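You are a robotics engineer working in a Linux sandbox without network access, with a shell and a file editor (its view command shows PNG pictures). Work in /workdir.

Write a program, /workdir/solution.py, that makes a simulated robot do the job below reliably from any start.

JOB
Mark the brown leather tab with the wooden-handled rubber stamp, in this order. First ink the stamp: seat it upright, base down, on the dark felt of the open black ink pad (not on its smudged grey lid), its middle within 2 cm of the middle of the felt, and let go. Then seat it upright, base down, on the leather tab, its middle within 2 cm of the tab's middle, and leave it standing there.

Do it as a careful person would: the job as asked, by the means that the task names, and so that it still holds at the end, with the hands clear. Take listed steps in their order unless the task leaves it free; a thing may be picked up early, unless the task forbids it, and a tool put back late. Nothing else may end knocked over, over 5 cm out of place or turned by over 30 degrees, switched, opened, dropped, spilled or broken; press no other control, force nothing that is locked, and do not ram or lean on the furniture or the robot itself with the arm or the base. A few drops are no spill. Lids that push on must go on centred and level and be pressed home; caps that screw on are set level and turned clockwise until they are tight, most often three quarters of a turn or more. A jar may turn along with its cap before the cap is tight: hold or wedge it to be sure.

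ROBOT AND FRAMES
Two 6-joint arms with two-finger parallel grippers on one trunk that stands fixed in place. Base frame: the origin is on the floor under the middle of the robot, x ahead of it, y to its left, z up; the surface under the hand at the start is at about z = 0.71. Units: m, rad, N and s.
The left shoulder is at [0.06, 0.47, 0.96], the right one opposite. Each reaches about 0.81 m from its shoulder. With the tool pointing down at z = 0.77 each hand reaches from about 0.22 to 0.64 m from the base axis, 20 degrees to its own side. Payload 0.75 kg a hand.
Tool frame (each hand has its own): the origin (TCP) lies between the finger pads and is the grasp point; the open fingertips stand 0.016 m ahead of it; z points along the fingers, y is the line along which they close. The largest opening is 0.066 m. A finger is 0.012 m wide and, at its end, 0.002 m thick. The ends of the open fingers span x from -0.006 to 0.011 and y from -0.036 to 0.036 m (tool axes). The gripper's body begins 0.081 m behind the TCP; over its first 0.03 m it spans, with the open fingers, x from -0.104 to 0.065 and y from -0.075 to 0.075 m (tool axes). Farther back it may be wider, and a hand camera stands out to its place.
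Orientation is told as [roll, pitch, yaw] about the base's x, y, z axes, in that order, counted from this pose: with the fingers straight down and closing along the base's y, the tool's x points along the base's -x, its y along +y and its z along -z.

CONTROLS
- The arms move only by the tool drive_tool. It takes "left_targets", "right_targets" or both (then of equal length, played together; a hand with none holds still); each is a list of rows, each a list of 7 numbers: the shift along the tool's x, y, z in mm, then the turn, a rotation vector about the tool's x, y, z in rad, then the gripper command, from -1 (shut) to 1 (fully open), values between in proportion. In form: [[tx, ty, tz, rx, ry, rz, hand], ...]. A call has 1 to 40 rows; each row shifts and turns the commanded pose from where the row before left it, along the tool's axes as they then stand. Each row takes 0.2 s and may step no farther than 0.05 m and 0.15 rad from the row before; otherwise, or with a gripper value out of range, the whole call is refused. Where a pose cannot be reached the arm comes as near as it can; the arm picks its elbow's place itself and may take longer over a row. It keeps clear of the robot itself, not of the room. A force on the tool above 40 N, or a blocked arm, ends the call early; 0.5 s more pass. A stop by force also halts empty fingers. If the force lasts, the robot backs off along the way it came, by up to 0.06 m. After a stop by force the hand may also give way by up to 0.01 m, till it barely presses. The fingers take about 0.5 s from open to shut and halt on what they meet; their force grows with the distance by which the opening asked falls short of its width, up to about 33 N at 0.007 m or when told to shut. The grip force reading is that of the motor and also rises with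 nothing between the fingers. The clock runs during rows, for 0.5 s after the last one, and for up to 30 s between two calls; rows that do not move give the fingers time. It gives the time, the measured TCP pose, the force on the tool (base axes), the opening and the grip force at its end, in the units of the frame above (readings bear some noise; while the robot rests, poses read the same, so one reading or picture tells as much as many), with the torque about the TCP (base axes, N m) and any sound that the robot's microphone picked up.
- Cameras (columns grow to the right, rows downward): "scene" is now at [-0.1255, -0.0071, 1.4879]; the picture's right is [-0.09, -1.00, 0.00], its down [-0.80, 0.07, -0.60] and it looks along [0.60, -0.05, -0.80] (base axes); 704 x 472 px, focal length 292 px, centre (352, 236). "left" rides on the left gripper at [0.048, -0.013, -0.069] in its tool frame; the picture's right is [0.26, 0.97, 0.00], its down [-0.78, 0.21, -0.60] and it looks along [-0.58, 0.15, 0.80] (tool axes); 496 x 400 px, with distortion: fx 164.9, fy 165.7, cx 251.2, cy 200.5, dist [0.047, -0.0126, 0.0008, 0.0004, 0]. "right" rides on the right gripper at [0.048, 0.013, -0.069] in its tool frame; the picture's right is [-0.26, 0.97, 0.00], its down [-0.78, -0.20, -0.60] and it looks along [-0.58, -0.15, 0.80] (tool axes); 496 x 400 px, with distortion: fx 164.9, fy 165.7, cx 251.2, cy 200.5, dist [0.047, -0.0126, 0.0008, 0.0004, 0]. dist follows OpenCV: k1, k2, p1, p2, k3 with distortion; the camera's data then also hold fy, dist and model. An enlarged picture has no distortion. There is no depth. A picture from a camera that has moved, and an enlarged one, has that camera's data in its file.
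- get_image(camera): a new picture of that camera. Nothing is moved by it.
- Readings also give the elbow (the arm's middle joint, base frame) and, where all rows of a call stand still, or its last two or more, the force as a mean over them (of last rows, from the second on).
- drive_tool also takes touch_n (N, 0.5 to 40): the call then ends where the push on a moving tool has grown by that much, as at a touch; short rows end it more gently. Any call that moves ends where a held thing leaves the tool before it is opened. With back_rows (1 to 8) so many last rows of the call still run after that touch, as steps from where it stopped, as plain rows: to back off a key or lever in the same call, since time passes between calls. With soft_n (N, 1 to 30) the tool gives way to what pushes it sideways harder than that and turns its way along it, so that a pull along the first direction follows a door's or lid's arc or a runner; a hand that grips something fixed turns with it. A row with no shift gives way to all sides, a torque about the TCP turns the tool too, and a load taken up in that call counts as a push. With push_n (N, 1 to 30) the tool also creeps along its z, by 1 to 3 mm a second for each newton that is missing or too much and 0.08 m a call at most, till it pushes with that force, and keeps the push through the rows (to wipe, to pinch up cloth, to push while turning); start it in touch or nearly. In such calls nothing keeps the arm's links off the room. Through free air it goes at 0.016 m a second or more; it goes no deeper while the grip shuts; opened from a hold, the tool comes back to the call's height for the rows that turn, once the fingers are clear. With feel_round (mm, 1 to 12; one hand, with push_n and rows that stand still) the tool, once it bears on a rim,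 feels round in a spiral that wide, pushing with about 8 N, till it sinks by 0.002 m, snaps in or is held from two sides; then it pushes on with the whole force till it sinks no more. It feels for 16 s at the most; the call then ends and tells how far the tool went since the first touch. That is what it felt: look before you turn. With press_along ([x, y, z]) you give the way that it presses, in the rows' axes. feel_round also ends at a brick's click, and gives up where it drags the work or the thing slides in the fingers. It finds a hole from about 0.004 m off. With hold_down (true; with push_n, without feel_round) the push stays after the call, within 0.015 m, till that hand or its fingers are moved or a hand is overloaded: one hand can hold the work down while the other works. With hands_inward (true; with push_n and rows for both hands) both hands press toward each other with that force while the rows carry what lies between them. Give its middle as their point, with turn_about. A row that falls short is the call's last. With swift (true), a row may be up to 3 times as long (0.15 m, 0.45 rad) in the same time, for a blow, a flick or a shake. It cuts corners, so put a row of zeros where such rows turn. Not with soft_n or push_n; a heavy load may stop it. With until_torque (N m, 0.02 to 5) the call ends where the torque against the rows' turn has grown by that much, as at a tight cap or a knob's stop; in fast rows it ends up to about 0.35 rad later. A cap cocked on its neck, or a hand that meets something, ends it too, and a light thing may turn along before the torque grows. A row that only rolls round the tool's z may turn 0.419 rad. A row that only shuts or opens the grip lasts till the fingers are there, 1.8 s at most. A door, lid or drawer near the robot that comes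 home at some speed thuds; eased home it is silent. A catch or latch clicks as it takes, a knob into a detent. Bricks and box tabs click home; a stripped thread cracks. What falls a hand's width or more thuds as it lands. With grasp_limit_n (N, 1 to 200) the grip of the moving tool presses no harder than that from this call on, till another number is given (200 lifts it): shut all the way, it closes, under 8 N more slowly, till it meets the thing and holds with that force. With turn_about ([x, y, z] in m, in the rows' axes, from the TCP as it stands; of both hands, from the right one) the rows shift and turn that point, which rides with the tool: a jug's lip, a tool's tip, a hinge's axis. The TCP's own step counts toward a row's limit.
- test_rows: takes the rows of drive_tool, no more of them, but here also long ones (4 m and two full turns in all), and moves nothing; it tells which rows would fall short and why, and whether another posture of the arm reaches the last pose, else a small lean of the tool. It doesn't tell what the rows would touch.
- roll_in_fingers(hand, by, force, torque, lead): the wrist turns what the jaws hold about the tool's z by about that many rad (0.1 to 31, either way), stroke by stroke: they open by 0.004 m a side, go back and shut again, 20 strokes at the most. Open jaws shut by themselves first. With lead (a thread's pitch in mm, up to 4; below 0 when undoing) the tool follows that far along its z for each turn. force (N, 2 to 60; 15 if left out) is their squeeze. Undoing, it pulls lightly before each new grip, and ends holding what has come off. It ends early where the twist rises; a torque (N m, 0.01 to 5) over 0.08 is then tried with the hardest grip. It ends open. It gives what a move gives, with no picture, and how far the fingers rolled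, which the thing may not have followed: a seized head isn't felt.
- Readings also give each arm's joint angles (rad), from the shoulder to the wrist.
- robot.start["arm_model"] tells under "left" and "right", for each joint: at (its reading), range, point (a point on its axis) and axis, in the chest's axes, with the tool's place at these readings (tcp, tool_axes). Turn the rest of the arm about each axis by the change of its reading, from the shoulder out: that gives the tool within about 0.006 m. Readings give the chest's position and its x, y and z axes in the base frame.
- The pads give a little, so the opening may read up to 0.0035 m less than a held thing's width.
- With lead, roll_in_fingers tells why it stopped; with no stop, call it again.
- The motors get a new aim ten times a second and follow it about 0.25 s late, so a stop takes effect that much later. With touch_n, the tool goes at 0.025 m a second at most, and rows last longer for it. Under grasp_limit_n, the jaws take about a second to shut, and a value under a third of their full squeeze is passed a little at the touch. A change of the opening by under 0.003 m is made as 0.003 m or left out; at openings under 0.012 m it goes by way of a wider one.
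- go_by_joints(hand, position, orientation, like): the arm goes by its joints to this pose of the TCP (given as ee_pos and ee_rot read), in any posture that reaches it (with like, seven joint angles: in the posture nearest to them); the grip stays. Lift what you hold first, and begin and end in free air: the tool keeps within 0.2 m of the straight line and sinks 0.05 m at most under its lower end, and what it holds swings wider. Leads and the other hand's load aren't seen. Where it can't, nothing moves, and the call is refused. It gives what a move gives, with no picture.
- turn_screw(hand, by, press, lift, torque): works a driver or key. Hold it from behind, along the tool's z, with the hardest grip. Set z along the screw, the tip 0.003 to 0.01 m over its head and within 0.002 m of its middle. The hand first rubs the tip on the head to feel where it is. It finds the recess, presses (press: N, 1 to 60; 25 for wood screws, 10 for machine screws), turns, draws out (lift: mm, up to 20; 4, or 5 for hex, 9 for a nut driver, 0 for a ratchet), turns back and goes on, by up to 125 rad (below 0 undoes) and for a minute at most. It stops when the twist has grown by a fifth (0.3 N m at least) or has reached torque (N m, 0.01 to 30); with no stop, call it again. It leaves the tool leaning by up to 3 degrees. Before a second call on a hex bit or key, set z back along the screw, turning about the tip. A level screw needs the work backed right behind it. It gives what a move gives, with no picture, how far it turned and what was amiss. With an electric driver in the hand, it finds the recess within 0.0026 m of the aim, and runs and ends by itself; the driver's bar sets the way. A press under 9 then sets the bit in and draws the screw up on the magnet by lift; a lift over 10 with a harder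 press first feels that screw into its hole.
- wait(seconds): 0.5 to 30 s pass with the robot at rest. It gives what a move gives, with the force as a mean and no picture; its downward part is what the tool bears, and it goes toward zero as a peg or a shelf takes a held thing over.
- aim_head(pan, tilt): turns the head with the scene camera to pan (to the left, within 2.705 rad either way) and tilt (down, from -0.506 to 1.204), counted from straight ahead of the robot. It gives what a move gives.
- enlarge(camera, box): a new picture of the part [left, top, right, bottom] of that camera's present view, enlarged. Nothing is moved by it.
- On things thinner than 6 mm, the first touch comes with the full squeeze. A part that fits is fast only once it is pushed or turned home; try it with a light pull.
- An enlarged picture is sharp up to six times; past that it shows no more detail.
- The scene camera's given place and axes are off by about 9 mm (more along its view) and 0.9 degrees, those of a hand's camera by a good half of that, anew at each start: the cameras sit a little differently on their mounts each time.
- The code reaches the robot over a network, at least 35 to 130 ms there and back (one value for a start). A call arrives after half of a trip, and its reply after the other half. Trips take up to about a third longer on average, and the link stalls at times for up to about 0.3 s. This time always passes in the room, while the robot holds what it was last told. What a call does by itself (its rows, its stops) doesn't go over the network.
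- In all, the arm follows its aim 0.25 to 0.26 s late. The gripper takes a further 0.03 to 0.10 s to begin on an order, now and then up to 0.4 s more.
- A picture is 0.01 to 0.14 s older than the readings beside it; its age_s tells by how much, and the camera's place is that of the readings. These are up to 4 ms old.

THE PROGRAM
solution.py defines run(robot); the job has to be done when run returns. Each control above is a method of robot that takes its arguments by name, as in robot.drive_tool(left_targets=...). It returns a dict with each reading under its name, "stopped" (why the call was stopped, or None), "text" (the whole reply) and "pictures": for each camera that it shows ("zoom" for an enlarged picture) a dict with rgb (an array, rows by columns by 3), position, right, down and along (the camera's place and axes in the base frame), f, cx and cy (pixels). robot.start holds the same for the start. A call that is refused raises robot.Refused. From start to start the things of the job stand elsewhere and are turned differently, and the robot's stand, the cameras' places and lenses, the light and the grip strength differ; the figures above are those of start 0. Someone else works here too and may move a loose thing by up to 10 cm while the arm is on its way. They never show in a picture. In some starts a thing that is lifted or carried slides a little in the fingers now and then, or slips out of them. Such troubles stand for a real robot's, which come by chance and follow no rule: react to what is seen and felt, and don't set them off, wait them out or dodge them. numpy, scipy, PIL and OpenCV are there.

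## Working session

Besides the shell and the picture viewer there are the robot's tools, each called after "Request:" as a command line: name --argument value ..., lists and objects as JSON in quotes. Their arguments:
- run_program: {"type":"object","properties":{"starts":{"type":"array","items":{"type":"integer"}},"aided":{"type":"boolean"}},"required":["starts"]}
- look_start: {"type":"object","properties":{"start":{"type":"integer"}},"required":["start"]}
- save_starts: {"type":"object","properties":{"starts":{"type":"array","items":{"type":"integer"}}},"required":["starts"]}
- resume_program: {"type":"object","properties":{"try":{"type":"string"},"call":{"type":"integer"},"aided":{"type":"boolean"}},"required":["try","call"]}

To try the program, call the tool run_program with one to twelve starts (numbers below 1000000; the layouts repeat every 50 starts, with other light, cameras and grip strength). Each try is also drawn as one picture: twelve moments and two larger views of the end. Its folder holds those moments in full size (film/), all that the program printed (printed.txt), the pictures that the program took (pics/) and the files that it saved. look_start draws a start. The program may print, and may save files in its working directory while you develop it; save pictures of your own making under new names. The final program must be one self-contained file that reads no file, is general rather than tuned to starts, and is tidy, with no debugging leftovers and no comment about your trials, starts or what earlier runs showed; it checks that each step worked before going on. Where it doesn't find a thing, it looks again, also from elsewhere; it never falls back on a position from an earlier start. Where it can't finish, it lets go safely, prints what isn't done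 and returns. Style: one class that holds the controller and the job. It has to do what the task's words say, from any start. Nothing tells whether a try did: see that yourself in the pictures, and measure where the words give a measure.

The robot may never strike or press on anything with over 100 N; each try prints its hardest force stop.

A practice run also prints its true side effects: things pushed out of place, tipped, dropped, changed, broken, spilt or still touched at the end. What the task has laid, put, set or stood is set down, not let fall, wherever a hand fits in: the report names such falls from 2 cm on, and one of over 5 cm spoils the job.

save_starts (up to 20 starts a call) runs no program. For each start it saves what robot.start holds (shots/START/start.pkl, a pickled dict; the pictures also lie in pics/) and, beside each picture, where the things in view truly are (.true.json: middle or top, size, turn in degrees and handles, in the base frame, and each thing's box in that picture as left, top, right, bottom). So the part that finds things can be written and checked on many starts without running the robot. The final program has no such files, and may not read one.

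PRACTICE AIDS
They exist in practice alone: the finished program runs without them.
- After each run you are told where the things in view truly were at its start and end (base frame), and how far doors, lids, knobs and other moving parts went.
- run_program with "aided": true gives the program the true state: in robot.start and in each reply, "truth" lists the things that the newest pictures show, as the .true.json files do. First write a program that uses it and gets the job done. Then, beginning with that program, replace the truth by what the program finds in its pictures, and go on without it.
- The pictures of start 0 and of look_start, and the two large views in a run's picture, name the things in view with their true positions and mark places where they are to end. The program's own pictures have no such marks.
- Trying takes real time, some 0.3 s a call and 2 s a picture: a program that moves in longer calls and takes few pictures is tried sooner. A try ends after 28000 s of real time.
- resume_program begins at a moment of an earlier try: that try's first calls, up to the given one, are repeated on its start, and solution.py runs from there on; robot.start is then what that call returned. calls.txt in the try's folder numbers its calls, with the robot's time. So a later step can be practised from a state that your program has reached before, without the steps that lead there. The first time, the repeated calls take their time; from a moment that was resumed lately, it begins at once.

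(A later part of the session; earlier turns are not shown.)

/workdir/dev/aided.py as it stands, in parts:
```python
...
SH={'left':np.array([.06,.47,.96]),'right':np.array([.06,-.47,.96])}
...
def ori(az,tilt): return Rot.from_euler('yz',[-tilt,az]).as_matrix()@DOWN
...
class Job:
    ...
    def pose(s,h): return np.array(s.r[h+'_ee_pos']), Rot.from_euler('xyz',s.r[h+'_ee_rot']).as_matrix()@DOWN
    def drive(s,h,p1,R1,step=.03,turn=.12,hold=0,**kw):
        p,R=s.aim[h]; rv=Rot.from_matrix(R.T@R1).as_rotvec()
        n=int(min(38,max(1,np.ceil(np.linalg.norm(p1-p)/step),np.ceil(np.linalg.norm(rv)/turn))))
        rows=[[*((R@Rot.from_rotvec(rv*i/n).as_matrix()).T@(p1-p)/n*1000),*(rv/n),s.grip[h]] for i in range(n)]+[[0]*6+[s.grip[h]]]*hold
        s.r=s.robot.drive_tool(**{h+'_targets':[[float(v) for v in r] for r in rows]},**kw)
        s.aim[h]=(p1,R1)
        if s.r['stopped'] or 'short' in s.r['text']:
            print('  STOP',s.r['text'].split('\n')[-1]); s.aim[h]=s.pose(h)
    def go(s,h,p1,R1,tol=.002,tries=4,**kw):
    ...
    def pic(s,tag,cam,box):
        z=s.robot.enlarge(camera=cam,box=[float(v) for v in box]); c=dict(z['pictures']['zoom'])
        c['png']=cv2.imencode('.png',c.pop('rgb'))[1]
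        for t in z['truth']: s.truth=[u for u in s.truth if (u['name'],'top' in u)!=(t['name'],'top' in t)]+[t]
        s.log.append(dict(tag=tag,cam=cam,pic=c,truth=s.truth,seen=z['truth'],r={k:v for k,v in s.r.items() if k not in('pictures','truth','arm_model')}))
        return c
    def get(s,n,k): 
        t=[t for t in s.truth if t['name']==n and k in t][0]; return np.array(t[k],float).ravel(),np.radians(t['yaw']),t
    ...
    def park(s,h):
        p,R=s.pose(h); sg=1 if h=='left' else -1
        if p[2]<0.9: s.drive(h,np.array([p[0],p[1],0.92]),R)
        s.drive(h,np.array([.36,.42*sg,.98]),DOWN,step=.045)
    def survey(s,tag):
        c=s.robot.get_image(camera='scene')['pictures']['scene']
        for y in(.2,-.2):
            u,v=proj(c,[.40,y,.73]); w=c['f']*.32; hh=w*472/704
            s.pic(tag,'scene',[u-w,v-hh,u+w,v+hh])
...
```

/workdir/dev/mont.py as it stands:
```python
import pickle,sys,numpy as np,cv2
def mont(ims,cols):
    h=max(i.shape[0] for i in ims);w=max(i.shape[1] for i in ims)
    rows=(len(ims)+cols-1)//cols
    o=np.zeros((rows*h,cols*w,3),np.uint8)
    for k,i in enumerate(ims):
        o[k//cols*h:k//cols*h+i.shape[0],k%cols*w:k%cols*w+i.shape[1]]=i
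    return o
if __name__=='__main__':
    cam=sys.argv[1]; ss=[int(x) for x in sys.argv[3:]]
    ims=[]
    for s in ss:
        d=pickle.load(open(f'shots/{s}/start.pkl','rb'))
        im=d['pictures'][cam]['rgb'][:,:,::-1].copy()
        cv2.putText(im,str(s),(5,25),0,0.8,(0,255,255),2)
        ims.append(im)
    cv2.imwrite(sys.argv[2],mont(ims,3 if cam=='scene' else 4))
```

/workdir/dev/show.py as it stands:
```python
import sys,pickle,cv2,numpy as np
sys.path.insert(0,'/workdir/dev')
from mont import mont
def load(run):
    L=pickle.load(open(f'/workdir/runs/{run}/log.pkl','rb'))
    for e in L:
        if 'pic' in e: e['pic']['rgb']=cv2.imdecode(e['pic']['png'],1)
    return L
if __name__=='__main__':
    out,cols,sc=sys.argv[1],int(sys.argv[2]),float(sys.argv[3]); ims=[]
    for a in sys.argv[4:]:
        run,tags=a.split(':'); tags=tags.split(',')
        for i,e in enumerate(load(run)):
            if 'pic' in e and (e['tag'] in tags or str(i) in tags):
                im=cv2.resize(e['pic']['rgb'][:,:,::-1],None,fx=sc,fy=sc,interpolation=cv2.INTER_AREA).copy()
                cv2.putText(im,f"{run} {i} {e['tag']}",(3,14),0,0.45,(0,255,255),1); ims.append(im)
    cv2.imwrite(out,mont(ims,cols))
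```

View /workdir/dev/m1.png

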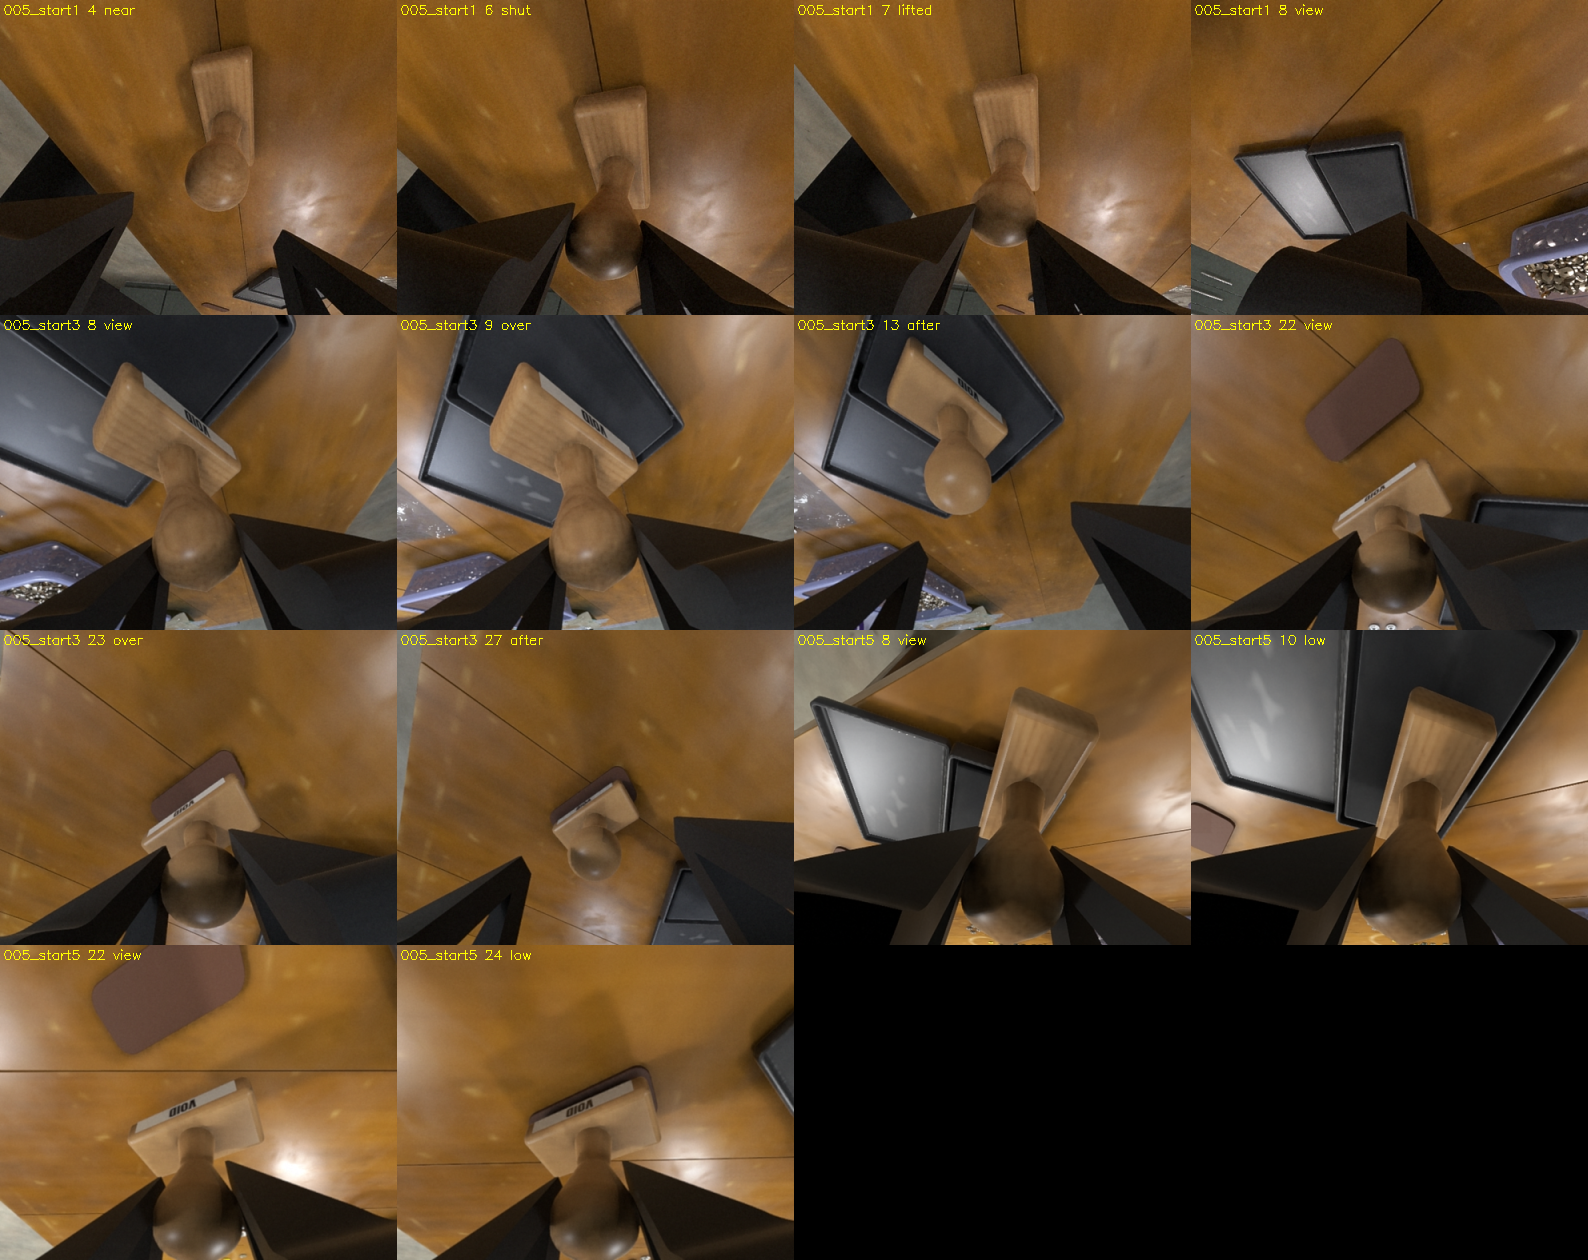

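```bash
cd /workdir; sed '/^def run(robot)/,$d' dev/aided.py > solution.py; cat >> solution.py <<'E'
import sys
def run(robot):
    sys.stdout=open('dbg.txt','w')
    s=Job(robot); rec=[]
    rng=np.random.default_rng(0)
    for h in SH: s.park(h)
    for h in SH:
        sg=1 if h=='left' else -1
        for base,az,tilt in (([.35,.2*sg,.85],-.5*sg,0),([.45,-.02*sg,.85],-.9*sg,.4)):
            base=np.array(base); R=ori(az,tilt); s.drive(h,base,R)
            for i in range(22):
                size=[.03,.03,.01,.004][i%4]
                d=rng.normal(size=3); d*=size/np.linalg.norm(d)
                p=s.aim[h][0]+d; 
                if i%4==0: p=base+d
                R1=R if i%8 else ori(az+rng.normal()*.1,tilt)
                s.drive(h,p,R1,hold=0)
                rec.append((h,s.aim[h],{k:v for k,v in s.r.items() if k not in('pictures','truth')}))
        s.park(h)
    pickle.dump((robot.start['arm_model'],rec),open('lag.pkl','wb'))
    h='left'
    s.survey('survey0')
    def held(tag):
        s.pic(tag,h,[78,0,418,270])
        k2,_,tt=s.get('rubber stamp','handles')
        print('  ',tag,'t',s.r['t'],'open',s.r[h+'_opening'],s.r[h+'_gripper_force'],'knob-tcp(tool)',((k2-s.pose(h)[0])@s.pose(h)[1]*1000).round(1),'tilt',tt['tilt'],'foot',tt['foot_top_z'][0],flush=True)
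        return s.r[h+'_opening']>.02
    for depth in (.018,.012,.006):
        k,_,_=s.get('rubber stamp','handles'); R=ori(-.6,0); print('depth',depth)
        s.drive(h,k+UP*.1,R); s.drive(h,k+UP*.05,R); s.go(h,k-UP*depth,R,step=.01); held('at')
        s.grip[h]=-1; s.drive(h,*s.aim[h]); held('shut'); a=s.aim[h][0]
        ok=True
        for d in ([0,0,.05],[0,-.1,.05],[.0,0,.05],[0,0,.02]):
            s.drive(h,a+d,R,step=.015)
            if not held('moved'): ok=False; break
        if not ok: break
        s.drive(h,*s.aim[h],hold=12,push_n=4); held('press'); s.aim[h]=(s.pose(h)[0]-UP*.01,R)
        s.grip[h]=.15; s.drive(h,*s.aim[h]); s.grip[h]=1; s.drive(h,*s.aim[h]); s.drive(h,s.aim[h][0]+UP*.09,R); held('after')
    pickle.dump(s.log,open('log.pkl','wb')); sys.stdout.flush()
E
```

```text
(no output)
```

Request:
run_program --starts '[1]' --aided true

```text
start 1: the program ran to its end; ended at 172 s after 166 calls; force stops 0; side effects: none; picture: runs/006_start1/film.png
truly, at the start (base frame, m): rubber stamp middle [0.356, 0.182, 0.749], turned -90.0 degrees; ink pad top [0.421, -0.088, 0.724], turned 152.0 degrees; middle of the leather tab top [0.269, -0.265, 0.713], turned -132.0 degrees; leather tab middle [0.269, -0.265, 0.712], turned 138.0 degrees; ink pad middle [0.404, -0.12, 0.718], turned 152.0 degrees; snap fastener middle [0.528, -0.151, 0.712], turned -56.0 degrees; snap fastener middle [0.539, -0.168, 0.712], turned -53.0 degrees; zip bag middle [0.546, -0.091, 0.711], its own corners [[0.508, -0.129, 0.711], [0.566, -0.141, 0.711], [0.584, -0.058, 0.711], [0.525, -0.046, 0.711]], 100% lying open; snap tray middle [0.582, 0.123, 0.734], turned -90.0 degrees
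truly, at the end (base frame, m): rubber stamp middle [0.386, 0.204, 0.749], turned -94.0 degrees; ink pad top [0.421, -0.088, 0.724], turned 152.0 degrees; middle of the leather tab top [0.269, -0.265, 0.713], turned -132.0 degrees; snap tray middle [0.582, 0.123, 0.734], turned -90.0 degrees; zip bag middle [0.564, 0.36, 0.741], its own corners [[0.513, 0.407, 0.749], [0.507, 0.322, 0.732], [0.611, 0.313, 0.747], [0.618, 0.398, 0.739]], 100% lying open; zip bag middle [0.587, 0.324, 0.742], its own corners [[0.593, 0.386, 0.738], [0.532, 0.354, 0.746], [0.578, 0.264, 0.739], [0.64, 0.299, 0.745]], 100% lying open; zip bag middle [0.526, 0.423, 0.741], its own corners [[0.582, 0.434, 0.737], [0.532, 0.482, 0.746], [0.47, 0.414, 0.746], [0.524, 0.369, 0.746]], 100% lying open; zip bag middle [0.552, 0.426, 0.742], its own corners [[0.542, 0.364, 0.743], [0.605, 0.392, 0.744], [0.563, 0.486, 0.741], [0.501, 0.453, 0.751]], 100% lying open; bag wad middle [0.604, 0.386, 0.726], turned -93.0 degrees; zip bag middle [0.644, 0.325, 0.741], its own corners [[0.689, 0.363, 0.734], [0.62, 0.378, 0.739], [0.601, 0.29, 0.749], [0.671, 0.277, 0.753]], 100% lying open; leather tab middle [0.269, -0.265, 0.712], turned 138.0 degrees; zip bag middle [0.648, 0.367, 0.74], its own corners [[0.584, 0.391, 0.744], [0.598, 0.322, 0.743], [0.707, 0.343, 0.737], [0.692, 0.41, 0.752]], 100% lying open; ink pad middle [0.404, -0.12, 0.718], turned 152.0 degrees; zip bag middle [0.6, 0.445, 0.74], its own corners [[0.603, 0.378, 0.738], [0.665, 0.43, 0.74], [0.599, 0.509, 0.747], [0.539, 0.455, 0.741]], 100% lying open; zip bag middle [0.565, 0.475, 0.742], its own corners [[0.59, 0.414, 0.739], [0.63, 0.482, 0.74], [0.542, 0.533, 0.751], [0.505, 0.464, 0.751]], 100% lying open; plastic basin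 middle [0.635, 0.424, 0.728], turned -90.0 degrees
```

```bash
cd /workdir; cat runs/006_start1/dbg.txt | sed 's/np.float64//g'; cat > dev/lag.py <<'E'
import pickle,numpy as np,sys
from scipy.spatial.transform import Rotation as Rot
np.set_printoptions(precision=1,suppress=True,linewidth=200)
DOWN=np.diag([-1.,1,-1])
M,rec=pickle.load(open(sys.argv[1],'rb'))
def fk(m,q):
    R=np.eye(3);t=np.zeros(3);ax=[];pt=[]
    for i in (0,1,3,4,5,6):
        a=np.array(m['axis'][i]);p=np.array(m['point'][i]); ax.append(R@a);pt.append(R@p+t)
        Q=Rot.from_rotvec(a*(q[i]-m['at'][i])).as_matrix()
        t=t+R@(p-Q@p);R=R@Q
    tcp=R@np.array(m['tcp'])+t
    J=np.array([np.r_[np.cross(a,tcp-p),a] for a,p in zip(ax,pt)]).T
    return tcp+[0,0,.96],R@np.array(m['tool_axes']).T,J
prev=None
for n,(h,aim,r) in enumerate(rec):
    q=np.array(r[h+'_joint angles']);p=np.array(r[h+'_ee_pos']);R=Rot.from_euler('xyz',r[h+'_ee_rot']).as_matrix()@DOWN
    tcp,Rm,J=fk(M[h],q)
    lag=np.linalg.solve(J,np.r_[aim[0]-p,Rot.from_matrix(aim[1]@R.T).as_rotvec()])
    tau=J.T@np.r_[r[h+'_wrist_force'],r[h+'_moment']]
    q6=q[[0,1,3,4,5,6]]
    if n%22<11 and prev is not None: print(h[0],'fk',round(np.linalg.norm(tcp-p)*1000,1),'dq',(q6-prev)*1000,'lag',lag*1000,'tau',tau*10)
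    prev=q6
E
python3 dev/lag.py runs/006_start1/lag.pkl
```

```text
depth 0.018
  go [(9.0), (1.9)] lag [-1.8  5.4 -8.8]
   at t 112.4 open 0.066 0.0 knob-tcp(tool) [  0.6   1.3 -17.2] tilt 0 foot 0.71
   shut t 113.8 open 0.023 33.5 knob-tcp(tool) [  1.5   8.3 -19.1] tilt 0 foot 0.71
   moved t 115.4 open 0.0232 32.7 knob-tcp(tool) [  1.2   7.5 -18.2] tilt 5 foot 0.739
   moved t 117.6 open 0.0232 33.1 knob-tcp(tool) [  1.    8.1 -17.9] tilt 6 foot 0.755
   moved t 119.8 open 0.0232 33.0 knob-tcp(tool) [  1.6   7.  -17.9] tilt 5 foot 0.742
   moved t 121.3 open 0.0232 33.2 knob-tcp(tool) [  1.4   8.1 -18.1] tilt 7 foot 0.728
   press t 124.7 open 0.0225 32.7 knob-tcp(tool) [  1.8   8.1 -19. ] tilt 8 foot 0.71
   after t 128.2 open 0.066 0.2 knob-tcp(tool) [-16.4  12.6  47.1] tilt 0 foot 0.71
depth 0.012
  go [(1.8)] lag [-0.9 -1.3 -5.6]
   at t 132.6 open 0.066 0.0 knob-tcp(tool) [  0.4  -0.9 -13.5] tilt 0 foot 0.71
   shut t 133.9 open 0.0245 32.4 knob-tcp(tool) [  1.6   7.5 -14.1] tilt 0 foot 0.71
   moved t 135.6 open 0.026 1.1 knob-tcp(tool) [  1.8   6.9 -13.1] tilt 3 foot 0.741
   moved t 137.8 open 0.0245 32.6 knob-tcp(tool) [  1.3   8.  -13.1] tilt 4 foot 0.755
   moved t 140.0 open 0.0245 33.4 knob-tcp(tool) [  2.2   6.9 -13.5] tilt 3 foot 0.742
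   moved t 141.4 open 0.0245 33.2 knob-tcp(tool) [  2.3   6.7 -12.4] tilt 5 foot 0.729
   press t 144.8 open 0.0245 32.7 knob-tcp(tool) [  2.2   7.7 -13.4] tilt 3 foot 0.71
   after t 148.1 open 0.066 0.1 knob-tcp(tool) [-12.7   9.4  54.6] tilt 0 foot 0.71
depth 0.006
  go [(2.1), (2.6), (2.8), (2.9)] lag [ 4.2 -2.6  3.4]
   at t 156.1 open 0.066 0.1 knob-tcp(tool) [-2.3 -1.2 -8.8] tilt 0 foot 0.71
   shut t 157.5 open 0.0255 33.1 knob-tcp(tool) [-2.2  7.5 -8.7] tilt 0 foot 0.71
   moved t 159.0 open 0.0255 33.2 knob-tcp(tool) [-2.3  6.1 -8.7] tilt 1 foot 0.748
   moved t 161.3 open 0.0255 32.8 knob-tcp(tool) [-2.6  8.6 -8.9] tilt 1 foot 0.766
   moved t 163.5 open 0.0255 33.1 knob-tcp(tool) [-1.6  7.1 -8.1] tilt 1 foot 0.752
   moved t 164.9 open 0.0255 32.8 knob-tcp(tool) [-2.2  7.4 -8.4] tilt 1 foot 0.738
   press t 168.3 open 0.0248 32.6 knob-tcp(tool) [ -2.5   7.4 -10.3] tilt 5 foot 0.711
   after t 171.8 open 0.0658 0.2 knob-tcp(tool) [-15.2  11.6  61.2] tilt 0 foot 0.71
l fk 0.8 dq [  3. -71.  -4.   0.  65.   3.] lag [  4.6 -21.6   2.2 -10.2  12.5   3.4] tau [ -6.3  -3.2 -52.3  -1.1 -37.2   0.8]
l fk 0.7 dq [ 0.  0.  0.  0. -2. -7.] lag [  2.8   8.4 -14.2 -10.1  -1.3   8.4] tau [-0.3 17.7 47.   0.8 26.9  0.6]
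l fk 0.5 dq [  0.   0.  -1.   0. -14.   0.] lag [ 4.7 11.6 -2.8 -9.6 -1.5 10.2] tau [  0.4 -11.4  -8.3   0.5   2.7   0. ]
l fk 0.6 dq [  51.  133.    8.    0. -148.   49.] lag [ 2.6 21.1 -4.3 -9.9 -1.9  9.5] tau [  1.2 -19.2  -8.5   1.3   4.9   0. ]
l fk 0.5 dq [58. -4.  2. -1. 26. 58.] lag [  3.9 -20.1   1.1  -8.9  10.9  10.2] tau [ -0.7   3.3 -51.8   0.6 -38.3   0.2]
l fk 0.2 dq [ -6.  -2. -10.   0.  30.  -5.] lag [ -0.8 -20.8 -15.2  -8.6  10.9   5.2] tau [ 2.  37.6 23.8  2.  -2.5  0.9]
l fk 0.3 dq [  0. -12.  -2.   0.   7.   0.] lag [  1.3 -20.8  -5.6  -7.8   8.4   8.7] tau [ -4.   19.1 -12.2  -0.3 -19.4   0.4]
l fk 0.3 dq [ -71.   33.   10.    0.  -80. -119.] lag [-2.5 22.9  1.4 -8.2 -4.2  6.7] tau [  6.1 -30.  -27.4   1.   -3.7  -0.8]
l fk 0.5 dq [ 30.  75. -87.   1.  20.  75.] lag [  5.1  23.6 -20.9 -10.5   7.2  14.4] tau [-0.6 12.1 55.6 -0.3 29.3  0.1]
l fk 0.4 dq [-4.  2. 11.  0.  0. -2.] lag [ -2.7  -6.4   3.3 -10.2   0.4   6.4] tau [ -0.3  -6.4 -39.9   1.  -22.7   0.7]
l fk 0.3 dq [ 267.  484. -824.  -88.  -49.   14.] lag [  3.  -30.5  -1.3  -6.7   2.4   4.9] tau [ -0.1  -5.2 -62.7  -0.9 -44.5   0.2]
l fk 0.5 dq [ -26.  -59.  164.   62. -108. -150.] lag [  0.2 -30.    6.2  -2.7  -8.2  -3.6] tau [  1.6   2.3 -55.3  -0.6 -37.2  -0.7]
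l fk 0.2 dq [  0. -34.  61.   1. -28.  -4.] lag [ -0.3 -29.    5.6  -5.5  -6.5  -1.9] tau [  6.    0.2 -58.1   0.2 -37.1  -0.7]
l fk 0.5 dq [-5. -1.  2.  4. -2. -7.] lag [ -1.4 -19.7  -7.6  -5.2  -2.5  -2.2] tau [ 6.  19.   0.5  0.5 -3.5 -0.5]
l fk 0.8 dq [   5.  202. -400.   -2.  162.    9.] lag [  4.3  20.8 -24.1  -9.6   8.6   2.8] tau [-4.5 22.8 66.6 -0.1 46.4  0.3]
l fk 0.3 dq [-23.   2. -19.  10.  51. -33.] lag [ -3.1 -20.9 -13.4  -3.6   6.3  -3.4] tau [ 5.3 48.7 44.9  0.3 18.3 -0.4]
l fk 0.3 dq [ -5. -25.  61.   4. -30.  -7.] lag [ -2.8 -36.7   7.7  -3.7  -4.   -3. ] tau [  1.  -11.7 -68.3  -0.4 -50.4  -0.5]
l fk 1.2 dq [-3. -1. -1.  2. -3. -5.] lag [ -2.9 -18.8 -13.8  -3.6   6.6  -3.1] tau [ 5.6 48.7 46.2  0.2 19.  -0.6]
l fk 0.9 dq [ -44.  -74.  127.   52.  -46. -131.] lag [ -4.3 -34.9   7.2  -0.4  -5.5  -6.8] tau [  0.6  -1.3 -60.3   0.4 -43.8  -0.3]
l fk 1.0 dq [ 56.  -3.  -5. -54.  14. 139.] lag [  3.4 -30.3 -13.4 -12.5   3.6  14.4] tau [-2.4 45.2 32.3 -0.3  7.5  0.1]
l fk 0.4 dq [ -4.  -2. -33.   0.   4.  -5.] lag [ -2.5   1.6 -12.8  -4.7   0.2   4.5] tau [ 7.3 32.8 55.6  0.8 30.6 -0.4]
r fk 0.3 dq [   7. -438.  716.  -48.  104.  384.] lag [  5.5 -20.6   9.1  -2.   -5.7   7.3] tau [  1.7  -1.2 -50.   -1.2 -28.8  -1.1]
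r fk 0.7 dq [   3.    9. -110.   -5.   82.   42.] lag [  0.2  15.1 -11.6   1.4   0.3   5.4] tau [ 1.9 11.5 50.7 -0.5 26.3 -0.7]
r fk 0.6 dq [-10.   0.  15.   0.  -5.  -5.] lag [ -2.5  -9.2  11.    1.2 -11.5  -2.1] tau [  3.4  -7.4 -37.1   0.6 -18.1  -0.2]
r fk 0.4 dq [ 5.  0.  2.  0. -1.  3.] lag [ 1.9 -5.7  6.7  0.9 -8.5  4.5] tau [ -5.5  -5.6 -20.7  -3.7  -8.3  -0.7]
r fk 0.8 dq [-115.   -2.  135.    4. -135. -115.] lag [ -4.   -4.1   8.    0.7 -11.2  -3.5] tau [  4.7 -10.9 -40.3   1.6 -18.2   0. ]
r fk 0.4 dq [-59. -44.  66.   0.  -9. -61.] lag [ -5.7 -19.2  14.2  -2.3 -13.9  -3.3] tau [  2.8  -4.2 -50.3   0.6 -27.   -0.2]
r fk 0.6 dq [-11.  -3.  21.   1. -31. -10.] lag [ -4.   -3.5  13.2  -3.5 -14.4  -0.7] tau [  2.2  -9.4 -36.2   0.6 -15.6   0. ]
r fk 0.6 dq [-9.  0.  2.  0. -9. -7.] lag [ -5.    5.    9.7  -2.6 -14.4  -2.3] tau [  4.2 -11.9 -19.1   1.5  -4.    0.1]
r fk 0.5 dq [ 185.   84. -222.   -1.  136.  179.] lag [  3.3  18.7 -15.2  -3.5   0.5   0.6] tau [-1.7 11.2 50.5  0.1 25.9  0.1]
r fk 0.6 dq [ 67.   1. -26.  -4.  37.  72.] lag [  2.9   4.4 -14.2   2.6   1.5   4.6] tau [-4.5 20.6 43.9 -0.7 17.8  0.3]
r fk 0.5 dq [ -7.   0. -32.  -1.  24.  -3.] lag [ -4.2   7.5 -14.3   2.4   3.9  -4.4] tau [ 5.5 24.4 54.3  3.5 23.3  0.6]
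r fk 1.3 dq [ 269.  525. -813.   -8.  -81. -145.] lag [  3.2 -51.6  35.9   3.4 -19.3   1.3] tau [ -4.3  -6.8 -59.8  -0.9 -43.2  -0.1]
r fk 0.3 dq [-46.  -1. -47.  19.  34. -40.] lag [ -2.  -17.1  -2.3   0.7   0.5  -0.1] tau [ 2.  37.3 53.8 -0.2 28.7 -0.1]
r fk 0.2 dq [ 11.   1. -40.  -6.  20.  14.] lag [ 3.3  4.7 -4.9 -1.6  0.1  3.9] tau [ 4.9 26.4 67.5  1.5 45.3  0. ]
r fk 0.6 dq [ 1.  0. -2.  0.  4.  2.] lag [ 2.8 -4.9  1.4 -1.3  1.5  3.4] tau [-3.1 12.4 38.  -0.6 25.5  0. ]
r fk 0.4 dq [ -14.   -3.  178.    7. -154.  -21.] lag [ -0.7 -23.8  11.1   1.  -10.3  -0.3] tau [  4.6 -12.8 -51.1   1.  -31.7  -0.1]
r fk 0.3 dq [-29. -14. -23.  16.  56. -34.] lag [ -1.7 -40.8   0.3  -1.    0.4  -1. ] tau [ 4.6 52.9 36.1 -0.3  7.9 -0.5]
r fk 0.3 dq [-14.   0. -31.   7.   9. -17.] lag [ -1.8 -15.1  -1.9   0.5  -1.1  -2.4] tau [ 8.3 41.1 54.8  0.9 26.9 -0.3]
r fk 0.4 dq [ 0. -2.  5.  0. -7. -2.] lag [ -0.9 -20.4  16.8   0.7 -12.4  -3. ] tau [  0.9 -17.4 -48.2   0.1 -29.1  -0.3]
r fk 0.4 dq [  89.  206. -335. -101.  122.  250.] lag [ 1.9  4.2 -1.6 -1.2 -8.5  5.5] tau [-3.6 37.3 71.2  0.6 51.3 -0.2]
r fk 0.6 dq [   0.   -2.  157.   49. -131. -135.] lag [ -1.5 -37.6  12.3   5.8  -9.7  -3.6] tau [  9.3  -9.7 -64.1   1.2 -48.7  -0.4]
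r fk 0.6 dq [10.  0.  4. -5. -3. 13.] lag [  3.9 -25.3  -9.3   2.9  -0.4   3.2] tau [-7.4 41.  31.2 -1.  12.4  0.1]
```

```bash
cd /workdir; cat > dev/chan.py <<'E'
import sys; sys.path.insert(0,'dev')
from show import *
ims=[]
for run,i in (('005_start0',0),('005_start4',0),('005_start5',0)):
    e=load(run)[i]; rgb=e['pic']['rgb']; print(e['pic']['f'])
    x=cv2.GaussianBlur(rgb.astype(np.float32),(0,0),1.0); S=x.sum(2)+20
    b=(x[...,2]+7)/S; g=(x[...,1]+7)/S
    g8=lambda a,lo,hi: cv2.cvtColor(np.clip((a-lo)/(hi-lo)*255,0,255).astype(np.uint8),cv2.COLOR_GRAY2BGR)
    ims+=[rgb[:,:,::-1],g8(b,.08,.36),g8(g,.27,.39)]
cv2.imwrite('dev/m1.png',cv2.resize(mont(ims,3),None,fx=.85,fy=.85,interpolation=cv2.INTER_AREA))
E
python3 dev/chan.py
```

```text
1099.7
1099.6
1099.8
```

View /workdir/dev/m1.png

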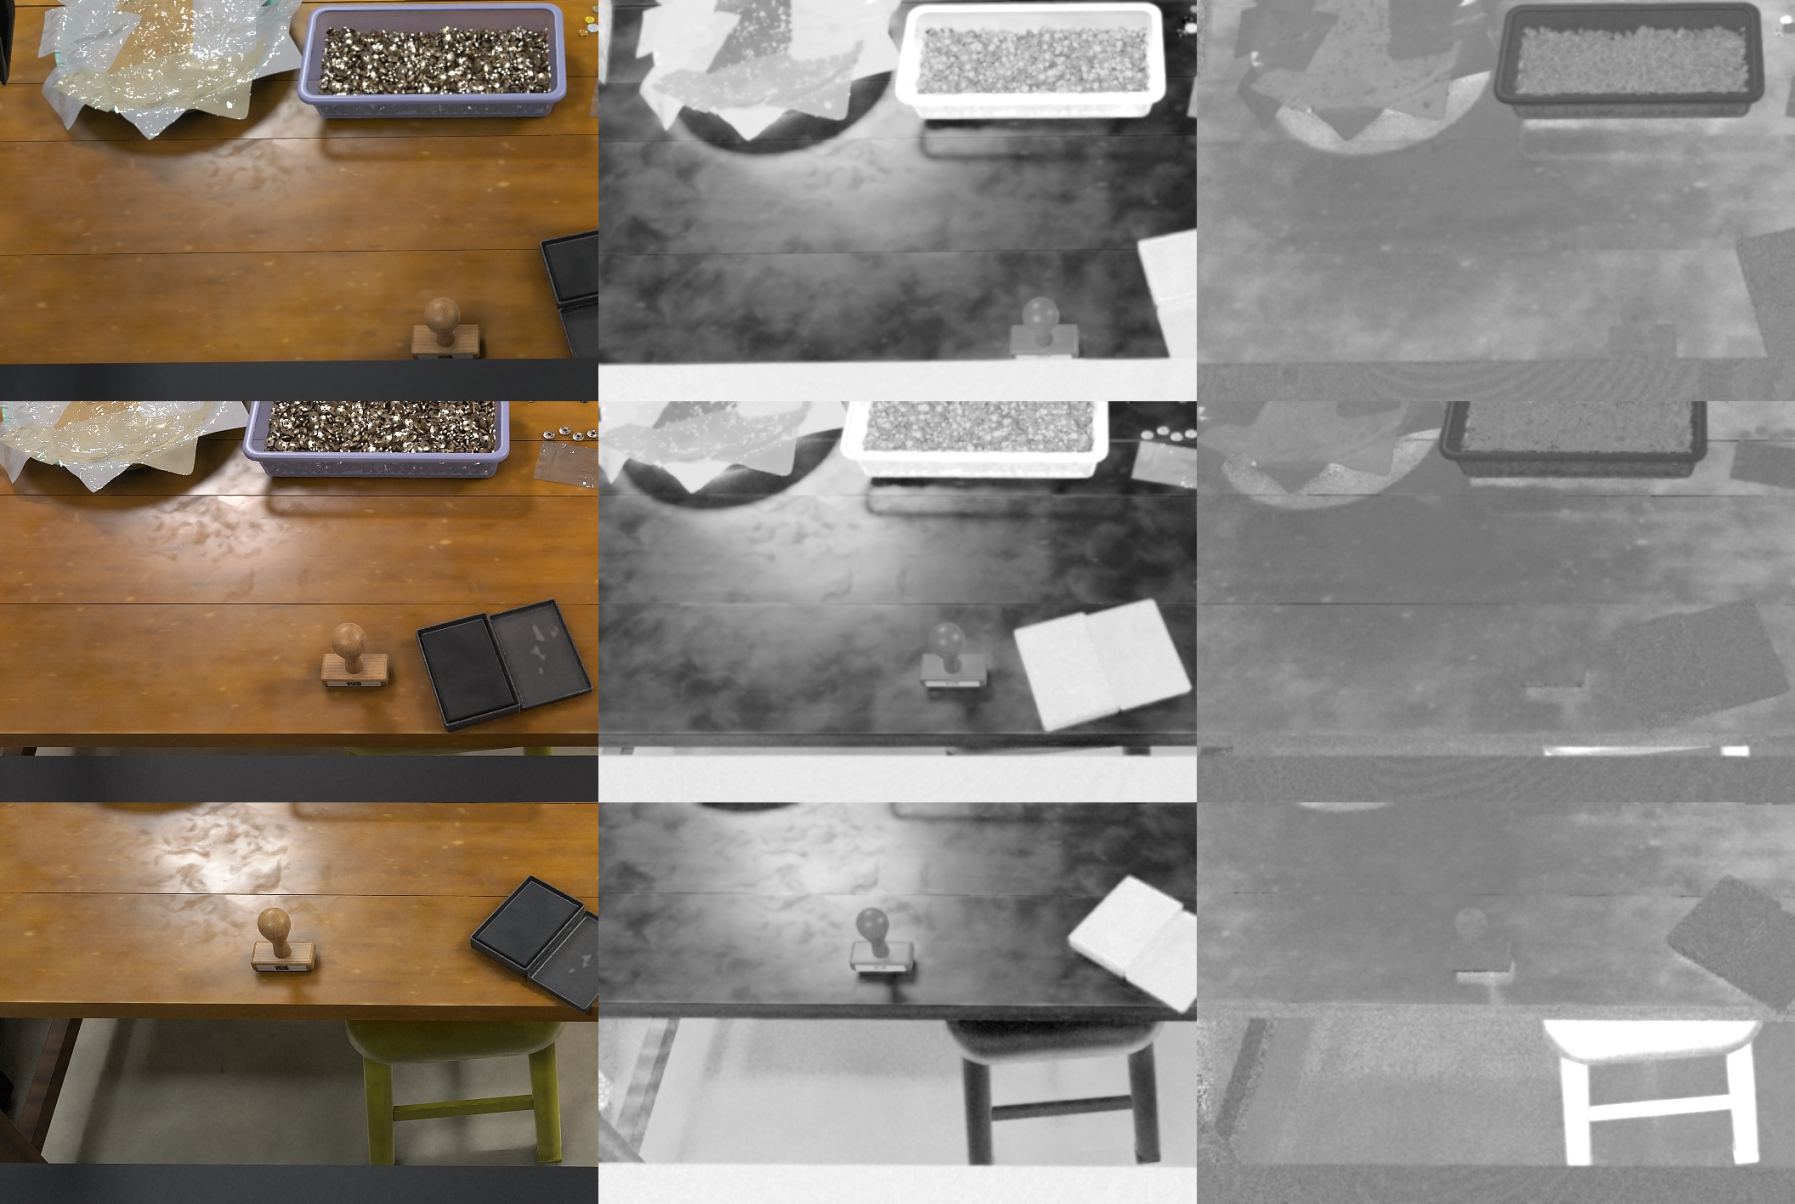

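```bash
cd /workdir; cat > dev/t.py <<'E'
import sys; sys.path.insert(0,'dev')
from show import *
ims=[]
def crop(im,box,k,gain=1):
    c=cv2.resize(im[box[1]:box[3],box[0]:box[2]],None,fx=k,fy=k,interpolation=cv2.INTER_CUBIC)
    return np.clip(255*(c/255.)**(1/gain),0,255).astype(np.uint8)
P='runs/003_start1/pics/'
ims.append(crop(cv2.imread(P+'001_zoom.png'),(240,135,430,310),3.4,1.3))
L=load('005_start3'); 
ims.append(crop(L[8]['pic']['rgb'][:,:,::-1],(90,40,340,360),1.85,1.3))
ims.append(crop(cv2.imread(P+'013_zoom.png'),(60,200,440,394),1.7,2))
L=load('006_start1'); print([(i,e['tag']) for i,e in enumerate(L)])
ims.append(crop(L[11]['pic']['rgb'][:,:,::-1],(120,100,400,394),2,1.6))
cv2.imwrite('dev/m1.png',mont(ims,2))
E
python3 dev/t.py
```

```text
[(0, 'survey0'), (1, 'survey0'), (2, 'at'), (3, 'shut'), (4, 'moved'), (5, 'moved'), (6, 'moved'), (7, 'moved'), (8, 'press'), (9, 'after'), (10, 'at'), (11, 'shut'), (12, 'moved'), (13, 'moved'), (14, 'moved'), (15, 'moved'), (16, 'press'), (17, 'after'), (18, 'at'), (19, 'shut'), (20, 'moved'), (21, 'moved'), (22, 'moved'), (23, 'moved'), (24, 'press'), (25, 'after')]
```

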